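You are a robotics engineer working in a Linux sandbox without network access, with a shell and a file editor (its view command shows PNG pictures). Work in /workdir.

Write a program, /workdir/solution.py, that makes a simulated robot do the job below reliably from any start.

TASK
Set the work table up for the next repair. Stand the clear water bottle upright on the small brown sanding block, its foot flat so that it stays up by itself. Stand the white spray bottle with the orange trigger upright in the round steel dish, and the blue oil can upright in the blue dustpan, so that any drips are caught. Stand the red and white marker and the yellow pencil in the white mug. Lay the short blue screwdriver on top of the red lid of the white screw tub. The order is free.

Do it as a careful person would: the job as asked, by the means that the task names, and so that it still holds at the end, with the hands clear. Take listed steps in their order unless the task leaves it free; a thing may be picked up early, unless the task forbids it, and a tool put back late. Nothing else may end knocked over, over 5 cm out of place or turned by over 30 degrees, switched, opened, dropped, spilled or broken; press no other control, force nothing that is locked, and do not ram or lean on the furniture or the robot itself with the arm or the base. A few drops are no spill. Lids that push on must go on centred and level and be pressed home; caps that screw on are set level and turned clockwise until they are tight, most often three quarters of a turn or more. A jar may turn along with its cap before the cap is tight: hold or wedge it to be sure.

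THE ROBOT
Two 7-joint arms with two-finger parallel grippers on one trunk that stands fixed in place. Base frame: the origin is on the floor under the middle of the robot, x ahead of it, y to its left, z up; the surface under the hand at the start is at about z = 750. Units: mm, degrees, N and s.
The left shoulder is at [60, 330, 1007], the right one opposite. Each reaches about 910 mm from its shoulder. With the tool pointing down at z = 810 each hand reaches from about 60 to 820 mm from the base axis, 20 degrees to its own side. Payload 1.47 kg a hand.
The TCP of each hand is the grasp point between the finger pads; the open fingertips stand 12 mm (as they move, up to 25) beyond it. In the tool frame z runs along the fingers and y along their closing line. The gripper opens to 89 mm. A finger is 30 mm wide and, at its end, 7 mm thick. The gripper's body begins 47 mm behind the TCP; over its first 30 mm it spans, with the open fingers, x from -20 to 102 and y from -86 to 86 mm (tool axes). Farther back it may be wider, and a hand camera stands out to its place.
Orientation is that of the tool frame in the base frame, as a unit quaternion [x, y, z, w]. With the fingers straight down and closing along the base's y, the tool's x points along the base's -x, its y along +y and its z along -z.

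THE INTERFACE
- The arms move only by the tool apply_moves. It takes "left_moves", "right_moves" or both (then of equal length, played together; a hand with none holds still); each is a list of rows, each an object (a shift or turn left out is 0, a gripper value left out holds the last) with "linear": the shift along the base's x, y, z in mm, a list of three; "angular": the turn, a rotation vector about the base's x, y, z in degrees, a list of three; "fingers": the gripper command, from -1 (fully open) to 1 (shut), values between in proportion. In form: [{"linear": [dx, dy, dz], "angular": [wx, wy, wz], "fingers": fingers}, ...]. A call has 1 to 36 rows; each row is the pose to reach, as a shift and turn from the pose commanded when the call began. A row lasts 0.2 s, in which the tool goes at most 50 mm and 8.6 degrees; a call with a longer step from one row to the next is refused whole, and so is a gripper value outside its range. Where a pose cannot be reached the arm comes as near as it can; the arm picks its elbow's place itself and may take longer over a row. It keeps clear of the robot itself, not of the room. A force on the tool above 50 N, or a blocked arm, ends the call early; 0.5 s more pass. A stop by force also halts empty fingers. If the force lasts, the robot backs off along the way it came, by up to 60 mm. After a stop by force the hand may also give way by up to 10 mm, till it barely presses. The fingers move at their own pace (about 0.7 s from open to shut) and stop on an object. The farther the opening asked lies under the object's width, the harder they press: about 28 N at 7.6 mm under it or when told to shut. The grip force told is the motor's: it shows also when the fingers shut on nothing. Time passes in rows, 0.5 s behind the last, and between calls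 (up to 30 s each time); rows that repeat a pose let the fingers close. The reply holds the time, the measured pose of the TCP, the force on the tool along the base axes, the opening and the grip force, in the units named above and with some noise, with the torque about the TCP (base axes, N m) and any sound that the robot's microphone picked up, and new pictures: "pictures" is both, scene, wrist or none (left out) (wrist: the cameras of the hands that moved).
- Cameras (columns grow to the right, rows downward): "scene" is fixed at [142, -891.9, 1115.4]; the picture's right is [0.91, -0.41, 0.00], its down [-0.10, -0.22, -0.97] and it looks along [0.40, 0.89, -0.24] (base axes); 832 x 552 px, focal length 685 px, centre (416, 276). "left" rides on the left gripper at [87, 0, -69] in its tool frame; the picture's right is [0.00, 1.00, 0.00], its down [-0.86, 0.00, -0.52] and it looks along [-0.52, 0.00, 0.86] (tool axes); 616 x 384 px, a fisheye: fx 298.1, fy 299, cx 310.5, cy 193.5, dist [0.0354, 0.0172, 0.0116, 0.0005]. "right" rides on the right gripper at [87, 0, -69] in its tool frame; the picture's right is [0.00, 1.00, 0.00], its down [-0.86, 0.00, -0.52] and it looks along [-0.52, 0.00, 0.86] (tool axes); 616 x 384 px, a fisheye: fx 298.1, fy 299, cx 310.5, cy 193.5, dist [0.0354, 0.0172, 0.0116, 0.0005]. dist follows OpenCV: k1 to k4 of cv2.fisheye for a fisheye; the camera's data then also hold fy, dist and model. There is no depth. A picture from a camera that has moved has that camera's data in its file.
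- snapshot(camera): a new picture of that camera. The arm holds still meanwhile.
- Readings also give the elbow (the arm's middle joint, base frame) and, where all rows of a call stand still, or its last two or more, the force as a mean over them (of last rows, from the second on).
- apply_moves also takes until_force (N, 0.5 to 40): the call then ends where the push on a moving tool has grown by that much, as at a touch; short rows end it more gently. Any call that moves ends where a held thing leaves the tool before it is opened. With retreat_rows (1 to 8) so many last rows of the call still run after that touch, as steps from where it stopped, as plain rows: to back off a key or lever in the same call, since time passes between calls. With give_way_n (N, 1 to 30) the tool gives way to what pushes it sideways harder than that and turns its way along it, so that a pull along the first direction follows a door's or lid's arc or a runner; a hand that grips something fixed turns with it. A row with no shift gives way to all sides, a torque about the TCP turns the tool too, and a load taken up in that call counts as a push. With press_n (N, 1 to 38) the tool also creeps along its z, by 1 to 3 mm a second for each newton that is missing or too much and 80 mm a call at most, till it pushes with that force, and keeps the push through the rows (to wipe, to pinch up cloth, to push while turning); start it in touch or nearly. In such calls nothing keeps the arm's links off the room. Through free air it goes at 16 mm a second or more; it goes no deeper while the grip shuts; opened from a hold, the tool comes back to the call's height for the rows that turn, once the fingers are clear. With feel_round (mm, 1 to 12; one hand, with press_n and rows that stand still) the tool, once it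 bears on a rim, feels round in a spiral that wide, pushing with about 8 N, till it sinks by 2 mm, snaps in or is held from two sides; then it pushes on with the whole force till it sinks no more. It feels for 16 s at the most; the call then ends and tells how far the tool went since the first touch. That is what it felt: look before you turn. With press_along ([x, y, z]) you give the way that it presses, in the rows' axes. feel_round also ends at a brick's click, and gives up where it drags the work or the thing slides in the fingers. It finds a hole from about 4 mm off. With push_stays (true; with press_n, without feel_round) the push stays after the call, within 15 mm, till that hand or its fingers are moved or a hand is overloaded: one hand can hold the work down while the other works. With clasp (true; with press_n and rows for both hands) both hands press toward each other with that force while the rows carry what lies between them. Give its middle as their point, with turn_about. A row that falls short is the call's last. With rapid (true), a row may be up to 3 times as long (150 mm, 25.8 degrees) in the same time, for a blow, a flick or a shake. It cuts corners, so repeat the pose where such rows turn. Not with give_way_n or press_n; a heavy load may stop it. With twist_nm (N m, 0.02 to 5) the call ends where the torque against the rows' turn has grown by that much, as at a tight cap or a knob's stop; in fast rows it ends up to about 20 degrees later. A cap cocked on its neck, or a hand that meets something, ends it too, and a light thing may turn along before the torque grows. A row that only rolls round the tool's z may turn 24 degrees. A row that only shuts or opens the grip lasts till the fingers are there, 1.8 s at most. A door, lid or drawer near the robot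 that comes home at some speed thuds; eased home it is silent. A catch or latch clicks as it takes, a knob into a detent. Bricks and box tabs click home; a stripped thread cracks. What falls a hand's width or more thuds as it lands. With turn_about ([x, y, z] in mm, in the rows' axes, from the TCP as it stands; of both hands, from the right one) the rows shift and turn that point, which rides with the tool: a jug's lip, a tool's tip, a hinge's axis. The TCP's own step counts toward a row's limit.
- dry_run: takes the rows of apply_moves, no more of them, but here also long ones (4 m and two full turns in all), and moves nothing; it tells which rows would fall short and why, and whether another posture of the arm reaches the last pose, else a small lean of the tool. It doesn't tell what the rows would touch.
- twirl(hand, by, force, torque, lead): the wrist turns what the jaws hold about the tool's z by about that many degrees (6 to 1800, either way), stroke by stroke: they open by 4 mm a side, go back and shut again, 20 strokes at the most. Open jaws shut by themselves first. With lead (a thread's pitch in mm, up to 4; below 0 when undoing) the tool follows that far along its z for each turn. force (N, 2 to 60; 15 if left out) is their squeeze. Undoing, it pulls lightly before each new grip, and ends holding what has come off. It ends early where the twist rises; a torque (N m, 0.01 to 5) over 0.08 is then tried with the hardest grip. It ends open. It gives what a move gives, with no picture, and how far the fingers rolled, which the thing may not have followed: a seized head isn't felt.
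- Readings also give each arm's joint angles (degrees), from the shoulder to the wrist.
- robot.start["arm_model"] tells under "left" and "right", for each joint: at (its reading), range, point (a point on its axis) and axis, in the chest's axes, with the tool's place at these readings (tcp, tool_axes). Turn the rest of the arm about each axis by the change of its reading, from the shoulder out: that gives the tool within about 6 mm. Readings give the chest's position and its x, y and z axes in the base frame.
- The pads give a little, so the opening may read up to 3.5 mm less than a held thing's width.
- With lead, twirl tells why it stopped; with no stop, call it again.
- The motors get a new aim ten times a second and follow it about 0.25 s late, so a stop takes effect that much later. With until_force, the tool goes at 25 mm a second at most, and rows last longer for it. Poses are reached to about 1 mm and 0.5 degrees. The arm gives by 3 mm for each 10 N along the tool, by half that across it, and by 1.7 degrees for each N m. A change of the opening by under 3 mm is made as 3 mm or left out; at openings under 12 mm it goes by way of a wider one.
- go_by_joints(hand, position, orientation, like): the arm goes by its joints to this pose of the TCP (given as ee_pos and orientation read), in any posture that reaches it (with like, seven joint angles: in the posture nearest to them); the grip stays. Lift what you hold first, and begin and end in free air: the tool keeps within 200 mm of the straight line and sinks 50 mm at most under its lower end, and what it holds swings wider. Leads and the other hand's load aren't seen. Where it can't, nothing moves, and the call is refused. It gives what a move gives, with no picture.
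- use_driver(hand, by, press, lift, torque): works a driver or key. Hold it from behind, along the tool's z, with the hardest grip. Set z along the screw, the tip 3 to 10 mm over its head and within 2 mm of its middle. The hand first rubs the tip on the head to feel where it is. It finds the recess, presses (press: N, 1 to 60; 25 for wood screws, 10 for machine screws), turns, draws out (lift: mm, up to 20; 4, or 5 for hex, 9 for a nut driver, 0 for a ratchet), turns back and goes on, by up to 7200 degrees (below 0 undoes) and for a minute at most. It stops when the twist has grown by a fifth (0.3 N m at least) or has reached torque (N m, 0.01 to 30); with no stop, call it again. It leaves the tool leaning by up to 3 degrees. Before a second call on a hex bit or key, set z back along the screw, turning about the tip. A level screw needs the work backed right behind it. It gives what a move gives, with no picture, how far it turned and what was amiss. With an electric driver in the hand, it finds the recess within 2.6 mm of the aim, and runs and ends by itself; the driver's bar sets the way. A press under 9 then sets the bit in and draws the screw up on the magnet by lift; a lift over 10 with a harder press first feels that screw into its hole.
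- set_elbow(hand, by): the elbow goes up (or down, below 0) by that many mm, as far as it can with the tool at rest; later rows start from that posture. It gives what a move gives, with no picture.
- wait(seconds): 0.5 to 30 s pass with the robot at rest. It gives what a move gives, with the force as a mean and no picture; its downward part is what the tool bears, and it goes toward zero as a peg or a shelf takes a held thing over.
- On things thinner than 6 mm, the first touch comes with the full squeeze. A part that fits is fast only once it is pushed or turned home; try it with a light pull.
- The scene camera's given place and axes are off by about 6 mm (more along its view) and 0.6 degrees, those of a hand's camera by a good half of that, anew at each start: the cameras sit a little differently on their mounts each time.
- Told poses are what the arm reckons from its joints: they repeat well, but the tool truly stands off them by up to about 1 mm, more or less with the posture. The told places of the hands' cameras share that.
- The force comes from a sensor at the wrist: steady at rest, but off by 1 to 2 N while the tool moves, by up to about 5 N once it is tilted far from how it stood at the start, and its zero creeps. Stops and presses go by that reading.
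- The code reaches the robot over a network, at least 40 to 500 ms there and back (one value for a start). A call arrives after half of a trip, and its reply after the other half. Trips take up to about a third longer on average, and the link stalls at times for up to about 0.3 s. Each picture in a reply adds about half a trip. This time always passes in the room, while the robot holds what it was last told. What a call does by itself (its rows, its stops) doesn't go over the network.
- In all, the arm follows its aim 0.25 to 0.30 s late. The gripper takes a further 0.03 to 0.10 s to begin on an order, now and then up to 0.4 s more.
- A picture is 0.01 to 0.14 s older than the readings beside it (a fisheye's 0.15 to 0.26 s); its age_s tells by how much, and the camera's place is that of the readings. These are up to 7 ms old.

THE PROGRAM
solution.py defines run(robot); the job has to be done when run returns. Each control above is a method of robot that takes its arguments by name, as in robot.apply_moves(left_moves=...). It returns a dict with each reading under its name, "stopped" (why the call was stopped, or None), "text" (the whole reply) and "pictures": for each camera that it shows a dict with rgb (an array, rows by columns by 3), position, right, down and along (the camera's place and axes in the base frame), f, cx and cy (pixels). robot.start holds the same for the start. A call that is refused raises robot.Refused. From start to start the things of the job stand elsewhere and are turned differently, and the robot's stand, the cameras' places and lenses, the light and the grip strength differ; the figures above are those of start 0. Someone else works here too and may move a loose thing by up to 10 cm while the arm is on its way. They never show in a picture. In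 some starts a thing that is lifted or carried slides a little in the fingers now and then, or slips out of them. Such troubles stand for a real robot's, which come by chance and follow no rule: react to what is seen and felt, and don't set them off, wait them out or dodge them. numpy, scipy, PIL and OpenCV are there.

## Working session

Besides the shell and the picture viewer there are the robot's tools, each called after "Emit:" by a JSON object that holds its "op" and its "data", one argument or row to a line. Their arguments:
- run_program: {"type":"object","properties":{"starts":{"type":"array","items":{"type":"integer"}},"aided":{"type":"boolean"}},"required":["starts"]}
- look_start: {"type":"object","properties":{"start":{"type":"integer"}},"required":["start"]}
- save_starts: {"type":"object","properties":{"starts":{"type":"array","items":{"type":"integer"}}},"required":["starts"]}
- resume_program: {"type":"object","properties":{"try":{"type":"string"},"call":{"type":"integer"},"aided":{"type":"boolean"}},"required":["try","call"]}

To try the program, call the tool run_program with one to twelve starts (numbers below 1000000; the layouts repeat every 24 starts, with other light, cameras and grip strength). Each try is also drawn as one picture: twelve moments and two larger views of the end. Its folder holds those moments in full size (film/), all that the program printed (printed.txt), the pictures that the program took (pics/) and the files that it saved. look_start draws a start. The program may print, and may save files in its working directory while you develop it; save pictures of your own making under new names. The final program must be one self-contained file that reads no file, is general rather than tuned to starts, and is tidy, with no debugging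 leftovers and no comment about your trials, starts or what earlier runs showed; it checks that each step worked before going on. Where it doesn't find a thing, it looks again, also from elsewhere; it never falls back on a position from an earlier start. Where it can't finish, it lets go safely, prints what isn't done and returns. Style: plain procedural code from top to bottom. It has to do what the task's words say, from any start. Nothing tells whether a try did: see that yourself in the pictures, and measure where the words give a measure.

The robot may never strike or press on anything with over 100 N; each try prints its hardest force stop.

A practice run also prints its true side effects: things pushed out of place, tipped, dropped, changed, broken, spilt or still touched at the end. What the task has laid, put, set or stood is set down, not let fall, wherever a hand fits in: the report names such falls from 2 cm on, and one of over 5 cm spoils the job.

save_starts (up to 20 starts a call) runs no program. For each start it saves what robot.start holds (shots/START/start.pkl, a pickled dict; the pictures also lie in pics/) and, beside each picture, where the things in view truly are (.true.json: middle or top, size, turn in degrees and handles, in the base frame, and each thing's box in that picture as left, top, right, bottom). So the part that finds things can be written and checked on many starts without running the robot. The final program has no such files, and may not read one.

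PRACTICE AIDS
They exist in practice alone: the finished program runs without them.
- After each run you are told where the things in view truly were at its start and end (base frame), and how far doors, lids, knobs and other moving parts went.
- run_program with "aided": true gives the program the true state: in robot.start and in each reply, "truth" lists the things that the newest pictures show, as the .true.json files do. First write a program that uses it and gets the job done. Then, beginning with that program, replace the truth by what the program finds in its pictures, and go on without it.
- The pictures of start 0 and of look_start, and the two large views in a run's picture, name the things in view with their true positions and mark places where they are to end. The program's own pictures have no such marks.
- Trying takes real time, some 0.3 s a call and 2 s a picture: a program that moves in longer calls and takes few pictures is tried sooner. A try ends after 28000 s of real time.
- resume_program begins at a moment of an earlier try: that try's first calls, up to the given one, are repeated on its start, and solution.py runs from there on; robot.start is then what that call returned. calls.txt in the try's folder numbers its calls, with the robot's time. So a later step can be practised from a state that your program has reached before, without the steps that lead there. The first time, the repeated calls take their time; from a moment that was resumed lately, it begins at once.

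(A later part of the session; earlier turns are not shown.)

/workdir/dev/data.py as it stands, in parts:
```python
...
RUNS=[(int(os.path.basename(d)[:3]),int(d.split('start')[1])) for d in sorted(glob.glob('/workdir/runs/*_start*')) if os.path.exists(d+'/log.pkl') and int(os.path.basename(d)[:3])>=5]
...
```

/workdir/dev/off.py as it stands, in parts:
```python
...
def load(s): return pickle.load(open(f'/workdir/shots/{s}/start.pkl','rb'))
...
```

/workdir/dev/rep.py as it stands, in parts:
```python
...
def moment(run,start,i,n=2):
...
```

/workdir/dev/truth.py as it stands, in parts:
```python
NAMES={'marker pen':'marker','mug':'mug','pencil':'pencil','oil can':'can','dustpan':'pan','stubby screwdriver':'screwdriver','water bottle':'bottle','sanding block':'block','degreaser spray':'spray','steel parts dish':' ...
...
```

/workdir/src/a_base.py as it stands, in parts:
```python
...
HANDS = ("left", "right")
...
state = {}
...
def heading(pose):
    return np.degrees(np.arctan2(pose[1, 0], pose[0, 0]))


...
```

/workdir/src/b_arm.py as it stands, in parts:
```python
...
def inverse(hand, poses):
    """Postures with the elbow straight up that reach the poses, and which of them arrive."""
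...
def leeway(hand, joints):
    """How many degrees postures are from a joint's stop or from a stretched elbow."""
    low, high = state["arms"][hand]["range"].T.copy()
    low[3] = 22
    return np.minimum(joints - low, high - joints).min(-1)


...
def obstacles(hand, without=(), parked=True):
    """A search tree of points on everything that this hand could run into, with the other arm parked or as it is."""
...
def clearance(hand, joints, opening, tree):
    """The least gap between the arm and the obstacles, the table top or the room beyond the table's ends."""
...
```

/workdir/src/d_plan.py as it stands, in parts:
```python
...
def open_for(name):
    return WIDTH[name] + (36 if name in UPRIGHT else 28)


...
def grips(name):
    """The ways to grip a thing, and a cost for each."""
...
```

```bash
cd /workdir; cat src/d_plan.py
```

```text
# ---------------------------------------------------------------- planning

def open_for(name):
    return WIDTH[name] + (36 if name in UPRIGHT else 28)


def pinch(name, point, yaw, tilt, sink):
    """The tool's pose in a thing's frame, with the pads on this point and their lowest edge sink below it."""
    sine, cosine = np.sin(np.radians(abs(tilt))), np.cos(np.radians(tilt))
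    inward = min(sink / max(sine, 1e-6), 30) / 2
    beyond = tip_reach(WIDTH[name]) - (sink - inward * sine) / cosine
    return shift(*point) @ pointing(yaw, tilt) @ shift(np.sign(tilt) * (15 - inward), 0, -beyond)


def grips(name):
    """The ways to grip a thing, and a cost for each."""
    if name == "bottle":
        ways = [(pinch(name, (0, 0, 207), yaw, tilt, 14), tilt / 5)
                for yaw in range(0, 360, 15) for tilt in (0, 25)]
    elif name == "spray":
        ways = [(pinch(name, (0, 0, 249), yaw, tilt, 19), abs(tilt) / 5)
                for yaw in (0, 180) for tilt in (-20, 0, 20, 35)]
    elif name == "can":
        ways = [(pinch(name, (0, 0, 102), yaw + skew, tilt, 7.5), abs(skew) / 12 + abs(abs(tilt) - 10) / 20)
                for yaw, tilts in ((0, (0, -8, -16, -25)), (180, (30, 40, 50))) for tilt in tilts
                for skew in (-25, 0, 25)]
    elif name == "screwdriver":
        ways = [(pinch(name, (x, 0, 15), yaw, tilt, 13), abs(tilt) / 15 + abs(x - 18) / 8)
                for x in (10, 18, 26) for yaw in (0, 180) for tilt in (-15, 0, 15, 25, 35, 45)]
    else:
        radius, spots = (9, (-54, -48)) if name == "marker" else (4, (-62, -50, -38))
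        ways = [(turn("z", yaw) @ pinch(name, (x, 0, radius), 0, tilt, radius - 0.8),
                 abs(tilt - 35) / 10 + (x - spots[0]) / 8)
                for x in spots for yaw in (0, 180) for tilt in (25, 35, 45)]
        ways += [(pinch(name, (x, 0, radius), yaw, 0, radius - 0.8), abs(x) / 15)
                 for x in (-50, -25, 0, 25, 50) for yaw in (0, 180)]
    return np.array([way for way, _ in ways]), np.array([cost for _, cost in ways])


def goal_poses(name):
    """The poses in which a thing may be let go at its goal, and a cost for each."""
    goal = state["things"][GOALS[name]] @ shift(z=FLOOR[GOALS[name]])
    yaws = [turn("z", yaw) for yaw in range(0, 360, 18)]
    if name in HALF_LENGTH:
        centred = shift(-HALF_LENGTH[name], 0, -WIDTH[name] / 2)
        ways = [(goal @ yaw @ shift(-lean, aside) @ turn("y", 90 + lean) @ centred @ turn("z", end),
                 abs(lean - 16) / 8 + abs(aside) / 12)
                for yaw in yaws for lean in (8, 16) for end in (0, 180)
                for aside in ((0,) if name == "marker" else (-16, 0, 16))]
    elif name == "can":
        ways = [(goal @ shift(x, y) @ yaw, np.hypot(x + 10, y) / 10)
                for yaw in yaws for x, y in ((-10, 0), (-10, -30), (-10, 30))]
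    elif name == "screwdriver":
        ways = [(goal @ yaw @ shift(-8), 0) for yaw in yaws]
    else:
        ways = [(goal @ yaw, 0) for yaw in yaws]
    return np.array([way for way, _ in ways]), np.array([cost for _, cost in ways], float)


def way_out(name, tools, at_goal):
    """The offset from a pose that grips a thing to the pose from which the open hand comes and to which it leaves."""
    if name in UPRIGHT:
        return -70 * tools[..., :3, 2]
    if name in HALF_LENGTH and at_goal:
        return 40 * UP - 50 * tools[..., :3, 2]
    return 60 * UP - 25 * tools[..., :3, 2]


def hover_height(name):
    """How far above its place a thing is held before it is lowered."""
    return {"mug": 125, "dish": 50}.get(GOALS[name], 30)


def rate(hand, tools, offsets, opening, tree):
    """Postures for poses of the tool, and a cost that is infinite unless the arm can go from them along the offsets."""
    joints, good = inverse(hand, tools)
    costs = np.full(len(tools), np.inf)
    good = np.flatnonzero(good & (leeway(hand, joints) > 8))
    if not len(good):
        return joints, costs
    room, free = clearance(hand, joints[good], opening, tree), leeway(hand, joints[good])
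    for offset in offsets:
        path = joints[good]
        for share in (1 / 3, 2 / 3, 1):
            path, arrived = track(hand, path, moved(tools, share * offset)[good], 4)
            room = np.minimum(room, clearance(hand, path, opening, tree))
            free = np.minimum(free, np.where(arrived, leeway(hand, path), 0))
    wrist = np.maximum(0, 20 - np.abs(joints[good, 5])) / 3 + np.maximum(0, np.abs(joints[good, 4]) - 70) / 20
    cost = np.maximum(0, 30 - room) / 5 + np.maximum(0, 12 - room) + np.maximum(0, 28 - free) / 3 + wrist
    costs[good] = np.where((room > 1.5) & (free > 8), cost, np.inf)
    return joints, costs


def carry_path(hand, name, grip, joints, target, target_joints):
    """The lowest clear path that carries an upright thing to a pose above its place, or None."""
    start = forward(hand, joints)[0]
    tree = obstacles(hand, without=(name,))
    sweep = forward(hand, np.linspace(joints, target_joints, 20))[0]
    yaws = np.unwrap([heading(tool) for tool in sweep], period=360)
    way = (target - start)[:3, 3]
    count = int(np.clip(max(np.linalg.norm(way) / 14, abs(yaws[-1] - yaws[0]) / 4.5), 8, 70))
    shares = (1 - np.cos(np.pi * np.arange(count + 1) / count)) / 2
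    level = np.array([turn("z", share * (yaws[-1] - yaws[0])) @ start for share in shares])
    level[:, :3, 3] = start[:3, 3] + shares[:, None] * way
    foot = (start @ np.linalg.inv(grip))[2, 3] - TABLE
    aside = np.cross(way, UP) / max(np.linalg.norm(way[:2]), 1)
    options = sorted(((height, bend) for height in (35, 50, 65, 85, 110, 135, 165, 200) for bend in
                      (0, -50, 50, -100, 100, -160, 160)), key=lambda option: option[0] + abs(option[1]) / 5)
    paths = np.array([moved(level, bend * np.sin(np.pi * shares)[:, None] * aside) for _, bend in options])
    paths[..., 2, 3] = np.maximum([[start[2, 3] - foot + height] for height, _ in options], target[2, 3])
    tries = 0
    for path in paths:
        if tries == 6 or load_clearance(path[::2], name, grip, tree).min() < 18:
            continue
        tries += 1
        poses = np.concatenate([line(start, path[0], 20), path, line(path[-1], target, 20)])
        postures, good = [joints], True
        for pose in poses:
            posture, arrived = track(hand, postures[-1], pose, 3)
            good = good and arrived and np.abs(posture - postures[-1]).max() < 20
            postures.append(posture)
        postures = np.array(postures)
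        if good and leeway(hand, postures).min() > 6 and clearance(hand, postures, WIDTH[name], tree).min() > 3:
            return poses
    return None


def pick_costs(hand, name, tools):
    """Postures and costs for taking hold of a thing with the tool in these poses."""
    tree = obstacles(hand, without=(name,))
    return rate(hand, tools, [way_out(name, tools, at_goal=False)], open_for(name), tree)


def place_costs(hand, name, ways, targets):
    """Postures and costs, by grip and target pose, for setting a thing down."""
    poses, costs = targets
    tools = poses[None] @ ways[:, None]
    costs = np.where((tools[..., 2, 2] < -0.35) & (tools[..., 2, 3] >= poses[:, 2, 3]), costs, np.inf)
    tree = obstacles(hand, without=(name, GOALS[name]))
    room = np.min([distance(tree, apply(moved(poses, rise * UP), state["hulls"][name])).min(-1)
                   for rise in np.arange(0, hover_height(name), 20)], 0)
    costs = costs + np.maximum(0, 20 - room) / 3 + np.maximum(0, 8 - room)
    usable = np.isfinite(costs)
    postures = np.zeros((*costs.shape, 7))
    if usable.any():
        tree = tree if name == "screwdriver" else obstacles(hand, without=(name,))
        offsets = [hover_height(name) * UP, way_out(name, tools[usable], at_goal=True)]
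        postures[usable], more = rate(hand, tools[usable], offsets, open_for(name), tree)
        costs[usable] += more
    return postures, costs


def plan(name, targets):
    """The best hand, grip and posture with which to take a thing to one of the target poses, or None."""
    options = []
    ways, costs = grips(name)
    for hand in HANDS:
        starts, more = pick_costs(hand, name, state["things"][name] @ ways)
        usable = [i for i in np.argsort(costs + more)[:16] if np.isfinite(more[i])]
        if not usable:
            continue
        ends, totals = place_costs(hand, name, ways[usable], targets)
        totals += (costs + more)[usable, None] + np.abs(ends - starts[usable, None]).sum(-1) / 80
        options += [(totals[k, j], hand, ways[i], starts[i], targets[0][j], ends[k, j])
                    for k, i in enumerate(usable) for j in np.argsort(totals[k])[:2] if np.isfinite(totals[k, j])]
    for cost, hand, grip, posture, pose, end in sorted(options, key=lambda option: option[0])[:10]:
        above = moved(pose @ grip, hover_height(name) * UP)
        if name not in UPRIGHT or carry_path(hand, name, grip, posture, above, end) is not None:
            return {"cost": cost, "hand": hand, "grip": grip, "posture": posture, "pose": pose, "end": end}
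    return None


def free_places(name):
    """Free places amid the things on the table, with costs that favour the near and the roomy ones."""
    front = np.sort([pose[0, 3] for pose in state["things"].values()])[1]
    poses = np.array([shift(x, y, TABLE) @ turn("z", yaw) for x in front + np.arange(50, 200, 35)
                      for y in range(-160, 241, 40) for yaw in range(0, 360, 30)])
    room = distance(obstacles("left", without=(name,)), apply(poses, state["hulls"][name])).min(-1)
    costs = np.maximum(0, 70 - room) / 6 + np.linalg.norm((poses - state["things"][name])[:, :2, 3], axis=1) / 100
    roomy = [i for i in np.argsort(costs)[:120] if room[i] > 20]
    return poses[roomy], costs[roomy]


def relay_poses(name):
    """Free places from which a thing can be taken to its goal with a fresh grip, and their costs."""
    poses, costs = free_places(name)
    onward = np.full(len(poses), np.inf)
    ways, own = grips(name)
    for hand in HANDS if len(poses) else ():
        ending = own + place_costs(hand, name, ways, goal_poses(name))[1].min(1)
        for i in np.argsort(ending)[:6]:
            onward = np.minimum(onward, ending[i] + pick_costs(hand, name, poses @ ways[i])[1])
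    best = np.argsort(costs + onward)[:40]
    return poses[best], (costs + onward)[best]


def plan_from(name, pose):
    """The plan that would take a thing to its goal if it stood in this pose."""
    now, state["things"][name] = state["things"][name], pose
    way = plan(name, goal_poses(name))
    state["things"][name] = now
    return way


def plan_step(name):
    """A plan that takes a thing to its goal or, if that is hard, to a place on the table that makes it easy."""
    direct = plan(name, goal_poses(name))
    if direct and direct["cost"] < 25:
        return direct
    poses, costs = relay_poses(name)
    for _ in range(5):
        first = plan(name, (poses, costs)) if len(poses) else None
        if first is None:
            break
        second = plan_from(name, first["pose"])
        if second and (direct is None or max(first["cost"], second["cost"]) + 8 < direct["cost"]):
            return dict(first, relay=(poses, costs + 10 * (np.abs(poses - first["pose"]).max((1, 2)) > 0)))
        others = np.abs(poses - first["pose"])[:, :2].dot([60, 0, 0, 1]).max(1) > 45
        poses, costs = poses[others], costs[others]
    return direct
```

```bash
cd /workdir; cat src/e_steps.py; cat dev/build.py
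```

```text
# ---------------------------------------------------------------- the steps

def in_place(name):
    return not state["lost"] & {name, GOALS[name]} and rests_at_goal(name, state["things"][name])


def holds_well():
    hand, name, _ = state["held"]
    return abs(reading(hand, "opening") - WIDTH[name] + 1) < (3.5 if name == "pencil" else 6)


def check_hold():
    if not holds_well():
        hand, name, _ = state["held"]
        raise Trouble(f"the {name} is not in the {hand} hand (opening {reading(hand, 'opening')} mm)")


def check_still(name, pose, limit):
    """Make sure that a thing is seen, and no farther than the limit from this pose."""
    if look(name) != "seen":
        state["lost"].add(name)
        raise Trouble(f"the {name} is not where it was")
    if differ(name, pose, state["things"][name]) > limit:
        raise Trouble(f"the {name} has been moved")


def take(name, way):
    """Grip a thing as planned and lift it a little."""
    hand, grip, planned = way["hand"], way["grip"], state["things"][name]
    out = way_out(name, planned @ grip, at_goal=False)
    set_fingers(hand, open_for(name))
    travel(hand, track(hand, way["posture"], moved(planned @ grip, out), 8)[0])
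    check_still(name, planned, 20)
    aim = state["things"][name]
    if not np.isfinite(pick_costs(hand, name, (aim @ grip)[None])[1][0]):
        raise Trouble(f"the way to the {name} is no longer clear")
    glide(hand, moved(aim @ grip, out))
    try:
        if creep(hand, moved(aim @ grip, out / 8), 5):
            raise Trouble(f"the fingers met something on their way to the {name}")
        check_still(name, aim, 8)
        tool = state["things"][name] @ grip
        if creep(hand, tool, 2) and np.linalg.norm((tool_of(hand) - tool)[:3, 3]) > 4:
            raise Trouble(f"the fingers met something beside the {name}")
    except Trouble:
        glide(hand, moved(tool_of(hand), out))
        raise
    set_fingers(hand, 0)
    state["held"] = hand, name, grip
    state["handled"].add(name)
    check_hold()
    lift = 25 if name in UPRIGHT else 110 if name in HALF_LENGTH and in_place(name) else 50
    glide(hand, moved(tool_of(hand), lift * UP), pace=12)
    check_hold()
    look(name)
    if name in UPRIGHT and differ(name, tool_of(hand) @ np.linalg.inv(grip), held_pose()) > 14:
        lower_and_let_go()
        raise Trouble(f"the {name} slid in the fingers")


def bring(targets):
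    """Carry the held thing to just above one of the target poses and return that pose."""
    hand, name, grip = state["held"]
    ends, costs = place_costs(hand, name, grip[None], targets)
    costs = costs[0] + np.abs(ends[0] - joints_of(hand)).sum(-1) / 80
    for i in [i for i in np.argsort(costs)[:8] if np.isfinite(costs[i])]:
        above = moved(targets[0][i] @ grip, hover_height(name) * UP)
        if name not in UPRIGHT:
            travel(hand, track(hand, ends[0, i], above, 8)[0], load=(name, grip))
            return targets[0][i]
        path = carry_path(hand, name, grip, joints_of(hand), above, ends[0, i])
        if path is not None:
            follow(hand, path)
            return targets[0][i]
    raise Trouble(f"the {hand} hand finds no way to set the {name} down")


def lower(pose):
    """Lower the held thing toward a pose until it touches, and tell whether it did."""
    hand, name, grip = state["held"]
    glide(hand, moved(pose @ grip, hover_height(name) * UP))
    touched = creep(hand, moved(pose @ grip, 14 * UP), 5) or creep(hand, moved(pose @ grip, -14 * UP), 1.5)
    note("touch", name, touched, (held_pose() - pose)[:3, 3].round(1)) if not touched or abs((held_pose() - pose)[2, 3]) > 3 else 0
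    check_hold()
    return touched


def let_go():
    """Open the hand, draw it back and see how the thing has settled."""
    hand, name, _ = state["held"]
    state["things"][name], state["held"] = held_pose(), None
    set_fingers(hand, open_for(name))
    state["lost"].add(name)
    glide(hand, moved(tool_of(hand), way_out(name, tool_of(hand), at_goal=True)))
    if look(name) == "seen":
        state["lost"].remove(name)


def lower_and_let_go():
    """Set whatever is left in the fingers down where it is, without letting it fall."""
    hand = state["held"][0]
    if reading(hand, "opening") > 2:
        creep(hand, moved(tool_of(hand), (TABLE + 15 - tool_of(hand)[2, 3]) * UP), 3)
    let_go()


def set_aside(places):
    """Stand or lay the held thing on one of these places on the table."""
    pose = bring(places)
    check_hold()
    if not lower(pose):
        raise Trouble("the table was not felt")
    let_go()


def deliver():
    """Set the held thing down at its goal, following the goal if that has been moved."""
    hand, name, _ = state["held"]
    goal, tried = GOALS[name], []
    for _ in range(4):
        poses, costs = goal_poses(name)
        for pose in tried:
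            costs = costs + [20 * (differ(name, pose, other) < 25) for other in poses]
        before = state["things"][goal]
        pose = bring((poses, costs))
        check_hold()
        if look(goal) == "missing":
            break
        if differ(goal, before, state["things"][goal]) > 10:
            continue
        touched = lower(state["things"][goal] @ np.linalg.inv(before) @ pose)
        shown = look(goal)
        if touched and shown != "missing" and rests_at_goal(name, held_pose()):
            state["fallen"].discard(name)
            return let_go()
        note("not in place", name, touched, shown, (np.linalg.inv(state["things"][goal]) @ held_pose())[:3, 3].round())
        glide(hand, moved(tool_of(hand), hover_height(name) * UP))
        tried.append(pose)
    state["lost"].add(goal)
    raise Trouble(f"the {name} could not be set down at the {goal}")


def recover():
    """After trouble, free the hand of what it may still hold without letting that fall."""
    try:
        if state["held"] and holds_well():
            set_aside(free_places(state["held"][1]))
    except Trouble as trouble:
        print(f"Trouble: {trouble}.")
    if state["held"]:
        state["fallen"].add(state["held"][1])
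        lower_and_let_go()


def work_on(name):
    """Take one step with a thing, and tell how much of a setback it has met."""
    if state["lost"] & {name, GOALS[name]}:
        search()
        if state["lost"] & {name, GOALS[name]}:
            return 6
        if name not in undone():
            return 0.5
    way = plan_step(name)
    if way is None:
        note("no plan", name)
        return 2
    note("relay" if "relay" in way else "plan", name, way["hand"], round(way["cost"]))
    go_home(other_hand(way["hand"]))
    take(name, way)
    if "relay" in way:
        set_aside(way["relay"])
    else:
        deliver()
    return 0.5


def undone():
    """The things that are not at their goals, or have fallen there instead of being set down."""
    return [name for name in GOALS if name in state["fallen"] or not in_place(name)]


def inspect():
    """Draw both hands back and check that every thing still rests at its goal."""
    for hand in HANDS:
        go_home(hand)
    views = snap(*HANDS)
    for name in [*dict.fromkeys(GOALS.values()), *GOALS]:
        if name in state["things"] and review(views, name, False) != "seen":
            note("inspect: unseen", name, "%.2f %d" % support(views, name, state["things"][name], 3))
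            state["lost"].add(name)


def prepare(robot):
    state.clear()
    state.update(robot=robot, reply=dict(robot.start), things={}, held=None,
                 lost=set(SHAPES), handled=set(), fallen=set(),
                 arms={hand: arm_model(robot.start, hand) for hand in HANDS},
                 mounts={hand: np.eye(4) for hand in HANDS},
                 skins={name: skin(name, 6) for name in SHAPES},
                 hulls={name: skin(name, 18 if name in UPRIGHT else 10) for name in GOALS})
    state["home"] = {hand: inverse(hand, watch_pose(hand)[None])[0][0] for hand in HANDS}
    prepare_shapes()


def attempt(step, *arguments):
    """Take a step and return its result, or None after trouble."""
    try:
        return step(*arguments)
    except Trouble as trouble:
        print(f"Trouble: {trouble}.")
        return None


def run(robot):
    prepare(robot)
    for hand in HANDS:
        attempt(glide, hand, moved(tool_of(hand), max(0, 1110 - tool_of(hand)[2, 3]) * UP))
    attempt(search)
    note("survey", survey_errors())
    setbacks = dict.fromkeys(GOALS, 0.0)
    for _ in range(3):
        while todo := [name for name in undone() if setbacks[name] < 10]:
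            name = min(todo, key=lambda name: setbacks[name] // 2)
            setback = attempt(work_on, name)
            setbacks[name] += 1 if setback is None else setback
            attempt(recover)
        attempt(inspect)
        if all(setbacks[name] >= 10 for name in undone()):
            break
    for name in undone():
        print(f"Not done: the {name} is not known to be at the {GOALS[name]}.")
    if not undone():
        print("Done: all six things were seen in their places.")
import sys,glob
mode=sys.argv[1]
R=lambda f:open('/workdir/'+f).read()
s=''.join(open(p).read().rstrip('\n')+'\n\n\n' for p in sorted(glob.glob('/workdir/src/[a-e]_*.py'))).rstrip('\n')+'\n'
if mode=='log': s+='\n\n'+R('dev/truth.py')+R('dev/logwrap.py')
else: s=''.join(l for l in s.splitlines(True) if not l.strip().startswith('note('))
compile(s,'solution','exec');open('/workdir/solution.py','w').write(s);print(mode,len(s.splitlines()),'lines')
```

```bash
cd /workdir; ls dev; cat dev/tplan.py dev/off.py dev/slips.py dev/logwrap.py dev/truth.py dev/rep.py dev/tpen.py
```

```text
a.txt
aided.py
b.txt
build.py
cam.py
carve.py
carve2.py
cstat.py
data.py
dbg.py
kin.py
lg.py
logwrap.py
m0.png
m12.png
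m16.png
m20.png
m4.png
m8.png
mont.py
o.png
off.py
rep.py
seq.py
sheet.py
slips.py
sstat.py
thold.py
tpen.py
tplan.py
truth.py
tsurvey.py
tune.py
zoom.py
from off import *
def jiggle(rng,n):
    for k in range(50):
        a=rng.uniform(0,6.28);P=moved(state['things'][n],rng.uniform(40,100)*np.array([np.cos(a),np.sin(a),0]))
        if distance(obstacles('left',(n,)),apply(P,SK[n])).min()>12 and P[0,3]>state['things']['block'][0,3]-30 and P[1,3]>state['things']['bottle'][1,3]-60: state['things'][n]=P;return
def go(h,q,load=None):
    r=route(h,q,load);state['reply'][h+'_joint angles']=q;return len(r)
J=int(sys.argv[1])
for s in map(int,sys.argv[2:]):
    setup(s);out=[];rng=np.random.default_rng(s+100*J);t=time.time()
    if J:
        for n in rng.choice([n for n in SHAPES],3,replace=False): jiggle(rng,n)
    todo=list(GOALS);steps=0
    while todo and steps<14:
        for n in todo:
            p=plan_step(n)
            if p: break
            out.append(n[:4]+' defer')
        else: out.append('STUCK');break
        steps+=1;h=p['hand'];tag=''
        try:
            o=other_hand(h);go(o,state['home'][o]);state['reply'][h+'_opening']=open_for(n)
            T=state['things'][n]@p['grip'];k=go(h,track(h,p['posture'],moved(T,way_out(n,T,False)),8)[0])
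            G=p['pose']@p['grip'];k2=0
            if n not in UPRIGHT:
                state['reply'][h+'_joint angles']=track(h,p['posture'],moved(T,50*UP),8)[0];state['reply'][h+'_opening']=WIDTH[n]
                k2=go(h,track(h,p['end'],moved(G,hover_height(n)*UP),8)[0],(n,p['grip']))
            state['reply'][h+'_joint angles']=track(h,p['end'],moved(G,way_out(n,G,True)),8)[0];state['reply'][h+'_opening']=open_for(n)
            tag='%d%d'%(k,k2)
        except Trouble as e: tag='NOROUTE'
        out.append('%s %s%s %.0f %s'%(n[:4],'RELAY ' if 'relay' in p else '',h[0],p['cost'],tag))
        state['things'][n]=p['pose']
        if 'relay' not in p: todo.remove(n)
    print(s,' | '.join(out),'(%.0fs)'%(time.time()-t),flush=True)
import sys,json,pickle,time
sys.path.insert(0,'/workdir/dev')
import glob
src=''.join(open(f).read() for f in sorted(glob.glob('/workdir/src/[a-e]_*.py')))
exec(compile(src,'src','exec'));exec(open('/workdir/dev/truth.py').read())
np.set_printoptions(precision=1,suppress=True,linewidth=200)
def load(s): return pickle.load(open(f'/workdir/shots/{s}/start.pkl','rb'))
def true_start(s):
    return [t for c in ('scene','left','right') for t in json.load(open(f'/workdir/shots/{s}/pics/000_{c}.true.json'))['things']]
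SK={n:skin(n,6) for n in SHAPES};HU={n:skin(n,18 if n in UPRIGHT else 10) for n in GOALS}
def setup(s):
    st=load(s);state.clear()
    state.update(held=None,lost=set(),handled=set(),reply=dict(st),arms={h:arm_model(st,h) for h in HANDS},skins=SK,hulls=HU)
    state['things']=from_truth(true_start(s))
    state['home']={h:inverse(h,watch_pose(h)[None])[0][0] for h in HANDS}
    for h in HANDS: state['reply'][h+'_joint angles']=state['home'][h]
from lg import logof
def at(run,start,i):
    st,L=logof(run,start);state.clear()
    rep=dict(st)
    for e in L[:i+1]: rep.update({k:v for k,v in e.items() if k!='pictures'})
    state.update(reply=rep,arms={h:arm_model(st,h) for h in HANDS},skins=SK,hulls=HU,things=L[min(i+1,len(L)-1)]['things'],held=L[i]['held'])
    state['home']={h:inverse(h,watch_pose(h)[None])[0][0] for h in HANDS}
    return st,L
def note(*a): print(*a)
from data import *
for r,s in RUNS:
    if len(sys.argv)>1 and r<int(sys.argv[1]): continue
    st,L=pickle.load(open(glob.glob(f'/workdir/runs/{r:03d}_start{s}')[0]+'/log.pkl','rb'))
    for i,e in enumerate(L):
        if e.get('stopped') and 'left the tool' in e['stopped'] and e['held']:
            h,n,g=e['held'];j=i
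            while L[j-1]['held']: j-=1
            def tr(k):
                for x in L[k:]:
                    t=[t for t in x.get('truth',[]) if NAMES.get(t['name'])==n]
                    if t: return t[0]['centre']
            print(r,s,n,e['call'],'grip at',L[j-1][h+'_ee_pos'],'t=%.1f'%L[j-1]['clock'],'| before',L[i-1][h+'_ee_pos'],'t=%.1f'%L[i-1]['clock'],'| stop',e[h+'_ee_pos'],'t=%.1f'%e['clock'],'aim',np.round(e['args'].get('position',0)),'| lies',tr(i),tr(i+3))
import pickle as _pickle, time as _time, traceback as _tb
_log = []; _last = {}
def note(*a):
    print('[%d %.0fs]' % (len(_log), state["reply"]["clock"]), *a)
class _Spy:
    def __init__(s, r): s.r = r; s.start = r.start; s.Refused = r.Refused
    def __getattr__(s, n):
        def f(**k):
            t = _time.time(); out = getattr(s.r, n)(**k)
            e = {a: b for a, b in out.items() if a != 'text'}
            e['call'] = n; e['args'] = {a: (b if not a.endswith('moves') else len(b)) for a, b in k.items()}; e['real'] = _time.time() - t
            e['held'] = state.get('held'); e['things'] = dict(state.get('things', {})); e['mounts'] = dict(state['mounts']); e['lost'] = set(state['lost']); e['handled'] = set(state['handled'])
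            _log.append(e)
            if out.get('stopped') and 'until_force' not in k: note('STOPPED', out['stopped'])
            for a in out:
                if 'sound' in a: note('SOUND', out[a])
            for t in out.get('truth', []):
                key = t['name'] + (str(t['size'][0]) if t['name'] == 'lid' else '')
                if 'size' not in t or key in ('screw', 'base plate'): continue
                h = state.get('held'); mine = h and (NAMES.get(key) == h[1] or (key == 'lid32.0' and h[1] == 'bottle'))
                c = np.array(t['centre'])
                if mine and key != 'lid32.0' and not k.get('until_force'):
                    T = tool_of_reply(out, h[0])
                    if T is not None:
                        rel = np.linalg.inv(T)[:3] @ np.r_[c, 1]
                        if 'rel' in _last and np.linalg.norm(rel - _last['rel']) > 7: note('  ~slid', key, _last['rel'].round(), '->', rel.round(), c, 'tilt', t['tilt'], 'open', out[h[0] + '_opening'])
                        if 'rel' not in _last or np.linalg.norm(rel - _last['rel']) > 7: _last['rel'] = rel
                elif not mine and key in _last and np.linalg.norm(c - _last[key]) > 3 and key != 'lid32.0' and not (key in ('marker pen', 'pencil') and c[2] > 800):
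                    note('  ~moved', key, _last[key], '->', c, 'tilt', t['tilt'], 'yaw', t['yaw'])
                if mine or key not in _last or np.linalg.norm(c - _last[key]) > 3: _last[key] = c
            if not state.get('held'): _last.pop('rel', None)
            return out
        return f
def survey_errors():
    T = {}
    for e in [state['robot'].start] + _log: T.update(from_truth(e.get('truth', [])))
    o = []
    for n, P in state['things'].items():
        if n not in T: continue
        d = np.hypot(*(P - T[n])[:2, 3]); a = (heading(P) - heading(T[n]) + 180) % 360 - 180
        if n in ('pencil', 'block'): a = (a + 90) % 180 - 90
        if n in ROUND: a = 0
        if d > (9 if n in ('pencil', 'fan') else 4) or abs(a) > 4: o.append('%s %.0f/%.0f' % (n, d, a))
    return o, state['lost'] or ''
def tool_of_reply(r, h):
    if h + '_ee_pos' not in r: return None
    T = shift(*r[h + '_ee_pos']); T[:3, :3] = Rotation.from_quat(r[h + '_orientation']).as_matrix(); return T
_run = run
def run(robot):
    t = _time.time(); _log.clear(); _last.clear()
    try:
        _run(_Spy(robot))
    except Exception:
        print(_tb.format_exc())
    print('real %.0f s, cpu %.0f, in calls %.0f' % (_time.time() - t, _time.process_time(), sum(e['real'] for e in _log)))
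    for e in _log:
        for p in e.get('pictures', {}).values():
            p['png'] = cv2.imencode('.png', p['rgb'])[1].tobytes()
        e['pictures'] = {c: {a: b for a, b in p.items() if a != 'rgb'} for c, p in e.get('pictures', {}).items()}
    _pickle.dump((robot.start, _log), open('log.pkl', 'wb'))
NAMES={'marker pen':'marker','mug':'mug','pencil':'pencil','oil can':'can','dustpan':'pan','stubby screwdriver':'screwdriver','water bottle':'bottle','sanding block':'block','degreaser spray':'spray','steel parts dish':'dish'}
OFF={'mug':-18,'can':30,'pan':58}
def from_truth(things):
    out={};fan=None
    for t in things:
        n=NAMES.get(t['name'])
        if t['name']=='lid' and t['size'][0]>100:
            out['tub']=shift(t['centre'][0],t['centre'][1],750)
            o=np.round((out['tub'][:3,3]-[760,-10,750])/50)*50
            out['fan']=moved(shift(606,353,750)@turn('z',5),o)
        if n:
            out[n]=shift(t['centre'][0],t['centre'][1],t['foot_top_z'][0] if abs(t['foot_top_z'][0]-750)>1.5 else 750)@turn('z',t['yaw'])@shift(OFF.get(n,0))
            if n in HALF_LENGTH and t['foot_top_z'][1]-t['foot_top_z'][0]>60:
                h=t['foot_top_z'][1]-t['foot_top_z'][0]
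                el=np.degrees(np.arcsin(min(1,(h-WIDTH[n]*.4)/2/HALF_LENGTH[n])))
                P=shift(*t['centre'])@turn('z',t['yaw'])
                sg=1
                if 'mug' in state.get('things',{}):
                    sg=np.sign((P[:2,3]-state['things']['mug'][:2,3])@P[:2,0]) or 1
                out[n]=P@turn('y',-sg*el)@shift(z=-WIDTH[n]/2)
    return out
from data import *
import off
def moment(run,start,i,n=2):
    "state as it was just before the look whose last picture is call i (0-based); returns its views"
    st,L=logof(run,start) if (run,start)!=moment.key else moment.log
    moment.key=(run,start);moment.log=(st,L)
    state.clear();rep=dict(st)
    for e in L[:i+1]: rep.update({k:v for k,v in e.items() if k!='pictures'})
    e=L[i]
    state.update(reply=rep,arms={h:arm_model(st,h) for h in HANDS},skins=SK,hulls=HU,things=dict(e['things']),held=e['held'],mounts=dict(e['mounts']),fallen=set(),lost=set(e['lost']),handled=set(e['handled']))
    state['home']={h:inverse(h,watch_pose(h)[None])[0][0] for h in HANDS};prepare_shapes()
    for k,v in e.get('more',{}).items(): state[k]=v
    V=[make_view(c,p) for x in L[i-n+1:i+1] for c,p in x['pictures'].items()]
    return V,L
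moment.key=None
def show(V,things,names=None,z=1.5): 
    keep=state['things'];im=hcat([overlay(v,things,z=z,names=names) for v in V]);state['things']=keep;return im
def truth_at(L,i):
    T={}
    keep=state['things']
    for e in L[:i+1]:
        state['things']=T;T=dict(T,**from_truth(e.get('truth',[])))
    state['things']=keep;return T
from rep import *
for s in map(int,sys.argv[2:]):
    r=int(sys.argv[1]);V,L=moment(r,s,30)
    for i,e in enumerate(L):
        if i and e['call']=='snapshot' and L[i-1]['call']=='snapshot' and L[i-2]['call']!='snapshot' and not e['held'] and L[i-4]['held']:
            n=L[i-4]['held'][1];V,L=moment(r,s,i);t=time.time()
            res=review(V,n,True);P=state['things'][n];T=truth_at(L,i)[n]
            print(s,i,n,res,rests_at_goal(n,P),'%.2f %d'%support(V,n,P,3),'err %.0f'%np.linalg.norm(middle_of(n,P)-middle_of(n,T)),'%.1fs'%(time.time()-t))
```

```bash
cd /workdir; cat > dev/slips.py <<'E'
from data import *
for r,s in RUNS:
    if len(sys.argv)>1 and r<int(sys.argv[1]): continue
    st,L=pickle.load(open(glob.glob(f'/workdir/runs/{r:03d}_start{s}')[0]+'/log.pkl','rb'))
    for i,e in enumerate(L):
        if e.get('stopped') and 'left the tool' in e['stopped'] and e['held']:
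            h,n,g=e['held'];j=i
            while L[j-1]['held']: j-=1
            def tr(k):
                for x in L[k:]:
                    t=[t for t in x.get('truth',[]) if NAMES.get(t['name'])==n]
                    if t: return t[0]['centre']
            def pos(k):
                while h+'_ee_pos' not in L[k]: k-=1
                return L[k][h+'_ee_pos'],'t=%.1f'%L[k]['clock']
            print(r,s,n,e['call'],'grip at',*pos(j-1),'| before',*pos(i-1),'| stop',*pos(i),'aim',np.round(e['args'].get('position',0)),'| lies',tr(i),tr(i+3))
E
cd dev; grep -n RUNS data.py | head; timeout 500 python slips.py
```

```text
4:RUNS=[(int(os.path.basename(d)[:3]),int(d.split('start')[1])) for d in sorted(glob.glob('/workdir/runs/*_start*')) if os.path.exists(d+'/log.pkl') and int(os.path.basename(d)[:3])>=5]
7 11 marker go_by_joints grip at [345.1, 23.7, 779.5] t=71.3 | before [344.9, 23.1, 829.2] t=73.7 | stop [354.2, 19.8, 1009.9] t=75.8 aim [ 345.   23. 1029.] | lies [187.0, -38.0, 52.0] [195.0, -43.0, 55.0]
7 14 can apply_moves grip at [592.6, 201.0, 872.3] t=202.7 | before [592.5, 201.1, 897.8] t=204.7 | stop [592.6, 201.1, 971.6] t=207.8 aim 0 | lies [564.0, 184.0, 843.0] [564.0, 184.0, 843.0]
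7 16 pencil go_by_joints grip at [399.7, 42.7, 779.2] t=105.9 | before [400.0, 42.9, 829.4] t=108.3 | stop [466.5, -14.9, 874.8] t=110.6 aim [474. -19. 886.] | lies [486.0, -36.0, 754.0] [486.0, -36.0, 754.0]
8 26 can apply_moves grip at [588.8, 164.9, 874.0] t=355.2 | before [588.6, 165.3, 897.7] t=357.3 | stop [663.4, -211.4, 938.9] t=368.0 aim 0 | lies [680.0, -186.0, 847.0] [680.0, -186.0, 847.0]
9 101 pencil apply_moves grip at [426.1, -2.0, 779.4] t=193.0 | before [426.1, -2.0, 779.4] t=193.0 | stop [425.9, -2.3, 829.0] t=195.3 aim 0 | lies [440.0, 56.0, 754.0] [440.0, 56.0, 754.0]
9 111 marker go_by_joints grip at [446.1, -28.8, 780.5] t=135.5 | before [445.6, -28.5, 830.2] t=137.9 | stop [443.8, -46.2, 901.5] t=141.5 aim [453. -33. 925.] | lies [425.0, -53.0, 759.0] [425.0, -53.0, 759.0]
```

```bash
cd /workdir/dev; cat ../runs/009_start103/printed.txt | head -40; cat data.py; cat > t1.py <<'E'
from rep import *
V,L=moment(9,103,24)
for n,P in L[40]['things'].items(): print(n,P[:3,3],round(heading(P)))
state['things']=dict(L[40]['things'])
ways,c=grips('screwdriver')
for h in HANDS:
    tools=state['things']['screwdriver']@ways
    j,ok=inverse(h,tools)
    tree=obstacles(h,without=('screwdriver',))
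    print(h,ok.sum(),clearance(h,j,open_for('screwdriver'),tree).round(0),clearance(h,j,42,tree).round(0),leeway(h,j).round())
E
python t1.py
```

```text
[29 36s] survey ([], '')
[29 36s] no plan screwdriver
[29 36s] plan marker left 18
[57 112s] update marker 0.38>0.74 34.0 27
[57 112s] plan pencil left 21
[81 159s] touch pencil True [ 0.7 -0.1  6.9]
[87 167s] update pencil 0.00>0.59 56.0 185
[87 167s] plan can right 5
[117 238s] plan spray left 1
[145 294s] plan bottle right 1
[171 337s] no plan screwdriver
[171 337s] no plan screwdriver
[171 337s] no plan screwdriver
[171 337s] no plan screwdriver
Not done: the screwdriver is not known to be at the tub.
real 1131 s, cpu 173, in calls 496
from off import *
from cam import hcat,vcat,save
import os
RUNS=[(int(os.path.basename(d)[:3]),int(d.split('start')[1])) for d in sorted(glob.glob('/workdir/runs/*_start*')) if os.path.exists(d+'/log.pkl') and int(os.path.basename(d)[:3])>=5]
def shots(run,start):
    """yields dict(i,hand,picture,reply,true,held,prev) for each hand picture"""
    st,L=logof(run,start);state.clear()
    state.update(arms={h:arm_model(st,h) for h in HANDS},skins=SK,hulls=HU,mounts={h:np.eye(4) for h in HANDS},things={},held=None,lost=set(),handled=set());prepare_shapes()
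    state['home']={h:inverse(h,watch_pose(h)[None])[0][0] for h in HANDS}
    rep=dict(st);true=from_truth(st.get('truth',[]));out=[]
    for h in HANDS: out.append(dict(i=-1,hand=h,picture=st['pictures'][h],reply=dict(rep),true=dict(true),held=None,raw=st.get('truth')))
    for i,e in enumerate(L):
        rep.update({k:v for k,v in e.items() if k!='pictures'})
        state['things']=true
        true=dict(true,**from_truth(e.get('truth',[])))
        for c,p in e['pictures'].items():
            if c in HANDS: out.append(dict(i=i,hand=c,picture=p,reply=dict(rep),true=dict(true),held=e['held'],raw=e.get('truth')))
    state['things']={}
    return out
def view_of(s):
    state['reply']=s['reply'];return make_view(s['hand'],s['picture'])

PAL=[(0,255,255),(255,255,255),(0,255,0),(255,0,255),(255,0,0),(0,0,255),(255,0,255),(255,128,0)]
def overlay(v,things,z=2,names=None):
    im=cv2.resize(v['rgb'],None,fx=z,fy=z,interpolation=cv2.INTER_CUBIC)
    for n,P in things.items():
        if names and n not in names: continue
        state['things']=things;p,m,c=outline(v,n,P)
        for (x,y),k in zip(project(v,p),c): cv2.circle(im,(int((x+.5)*z),int((y+.5)*z)),1,PAL[k%8],-1)
    return im
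def true_mounts(S):
    "camera mounts from true poses"
    for h in HANDS:
        xs=[x for x in S if x['hand']==h and x['i']<17];V=[view_of(x) for x in xs]
        for reach in (8,8,5,3,2,2):
            A=[];b=[]
            for v,x in zip(V,xs):
                T=S[7]['true'];T={k:T[k] for k in T if k!='socket'}
                for n in ('tub','block','marker','pencil','mug','can','screwdriver','dish','bottle'):
                    state['things']=T;p,m,c=outline(v,n,T[n])
                    if len(p)<3: continue
                    d,w,px=find_edges(v,p,m,c,reach);J=-np.hstack([m,np.radians(np.cross(p-v['pose'][:3,3],m))]);R=v['pose'][:3,:3]
                    J=np.hstack([J[:,:3]@R,J[:,3:]@R]);A.append(J*(w/px)[:,None]);b.append(d*w/px)
            t=np.linalg.lstsq(np.vstack(A),np.concatenate(b),rcond=None)[0]
            D=shift(*t[:3]);D[:3,:3]=Rotation.from_rotvec(t[3:],degrees=True).as_matrix()
            state['mounts'][h]=state['mounts'][h]@D
            for v in V: v['pose']=v['told']@state['mounts'][h]
    return {h:state['mounts'][h].copy() for h in HANDS}
def mounts_of(r,s,S):
    f=f'/tmp/mount_{r}_{s}.pkl'
    if not os.path.exists(f): pickle.dump(true_mounts(S),open(f,'wb'))
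    state['mounts']=pickle.load(open(f,'rb'));return state['mounts']
def mstr(M): return str(M[:3,3].round(1))+str((Rotation.from_matrix(M[:3,:3]).as_rotvec(degrees=True)*10).round(1))
CP=np.array([(40,80,255),(255,0,0),(255,120,0),(150,90,40),(170,160,60),(255,255,0),(255,255,255),(0,0,0)],np.float32)
def classim(v,ks=range(7)):
    m=v['maps'][list(ks)];k=m.argmax(0);return (CP[list(ks)][k]*m.max(0)[...,None]).astype(np.uint8)

def err(n,P,T):
    d=(P-T)[:3,3];a=(heading(P)-heading(T)+180)%360-180
    if n in('pencil','block'): a=(a+90)%180-90
    if n in ROUND: a=0
    if n=='socket': a=(a+45)%90-45
    return np.hypot(*d[:2]),a
tub [759.6  40.1 750. ] -2
pan [ 659.1 -220.4  750. ] -90
block [ 359.2 -220.8  750. ] -90
can [616.6 205.4 750. ] 159
bottle [ 399.7 -360.9  750. ] 22
marker [ 473.9 -134.2  750. ] 65
pencil [370.3  62.8 750. ] -158
spray [502.3 454.1 750. ] 13
mug [599.2  49.8 750. ] 0
dish [403.8 257.7 750. ] 0
screwdriver [416.2 149.8 750. ] 1
fan [604.7 402.9 750. ] 5
left 36 [-6. -5. -5. -6. -6. -8. -5. -5. -6. -6. -7. -6. -5. -4. -4. -7. -6. -9. -4. -4. -5. -4. -4. -3. -2. -4. -3. -4. -6. -9. -3. -4. -2. -1. -0.  1.] [ -1.  -5.  -3.  -5.  -7.  -9.  -3.  -5.  -1.   0.  -0.  -1.   1.  -4.  -3.  -4.  -6. -10.  -3.  -4.   1.   3.   3.   3.   3.  -2.  -3.  -4.  -5.  -7.  -3.  -2.   3.   6.   6.   5.] [53. 39. 29. 31. 31. 20. 29. 22. 13. 10.  9.  8. 55. 41. 31. 32. 33. 20. 30. 22. 13. 10.  9.  8. 56. 42. 32. 33. 34. 20. 32. 21. 13. 10.  9.  8.]
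right 33 [-6. -5. -5. -6. -6. -8. -5. -5. -6. -6. -7. -0. -5. -4. -4. -7. -6. -9. -4. -4. -5. -4. -4.  5. -2. -4. -3. -4. -6. -9. -3. -4. -2. -1. -0.  4.] [ -1.  -5.  -3.  -5.  -7.  -9.  -3.  -5.  -1.   0.  -0.   6.   1.  -4.  -3.  -4.  -6. -10.  -3.  -4.   1.   3.   3.   9.   3.  -2.  -3.  -4.  -5.  -7.  -3.  -2.   3.   6.   6.  10.] [ 57.  72.  76.  73.  64.  48.  67.  47.  36.  33.  23. -13.  55.  71.  77.  74.  65.  49.  66.  46.  36.  33.  16. -13.  52.  69.  79.  75.  66.  50.  65.  46.  36.  33.   3. -14.]
```

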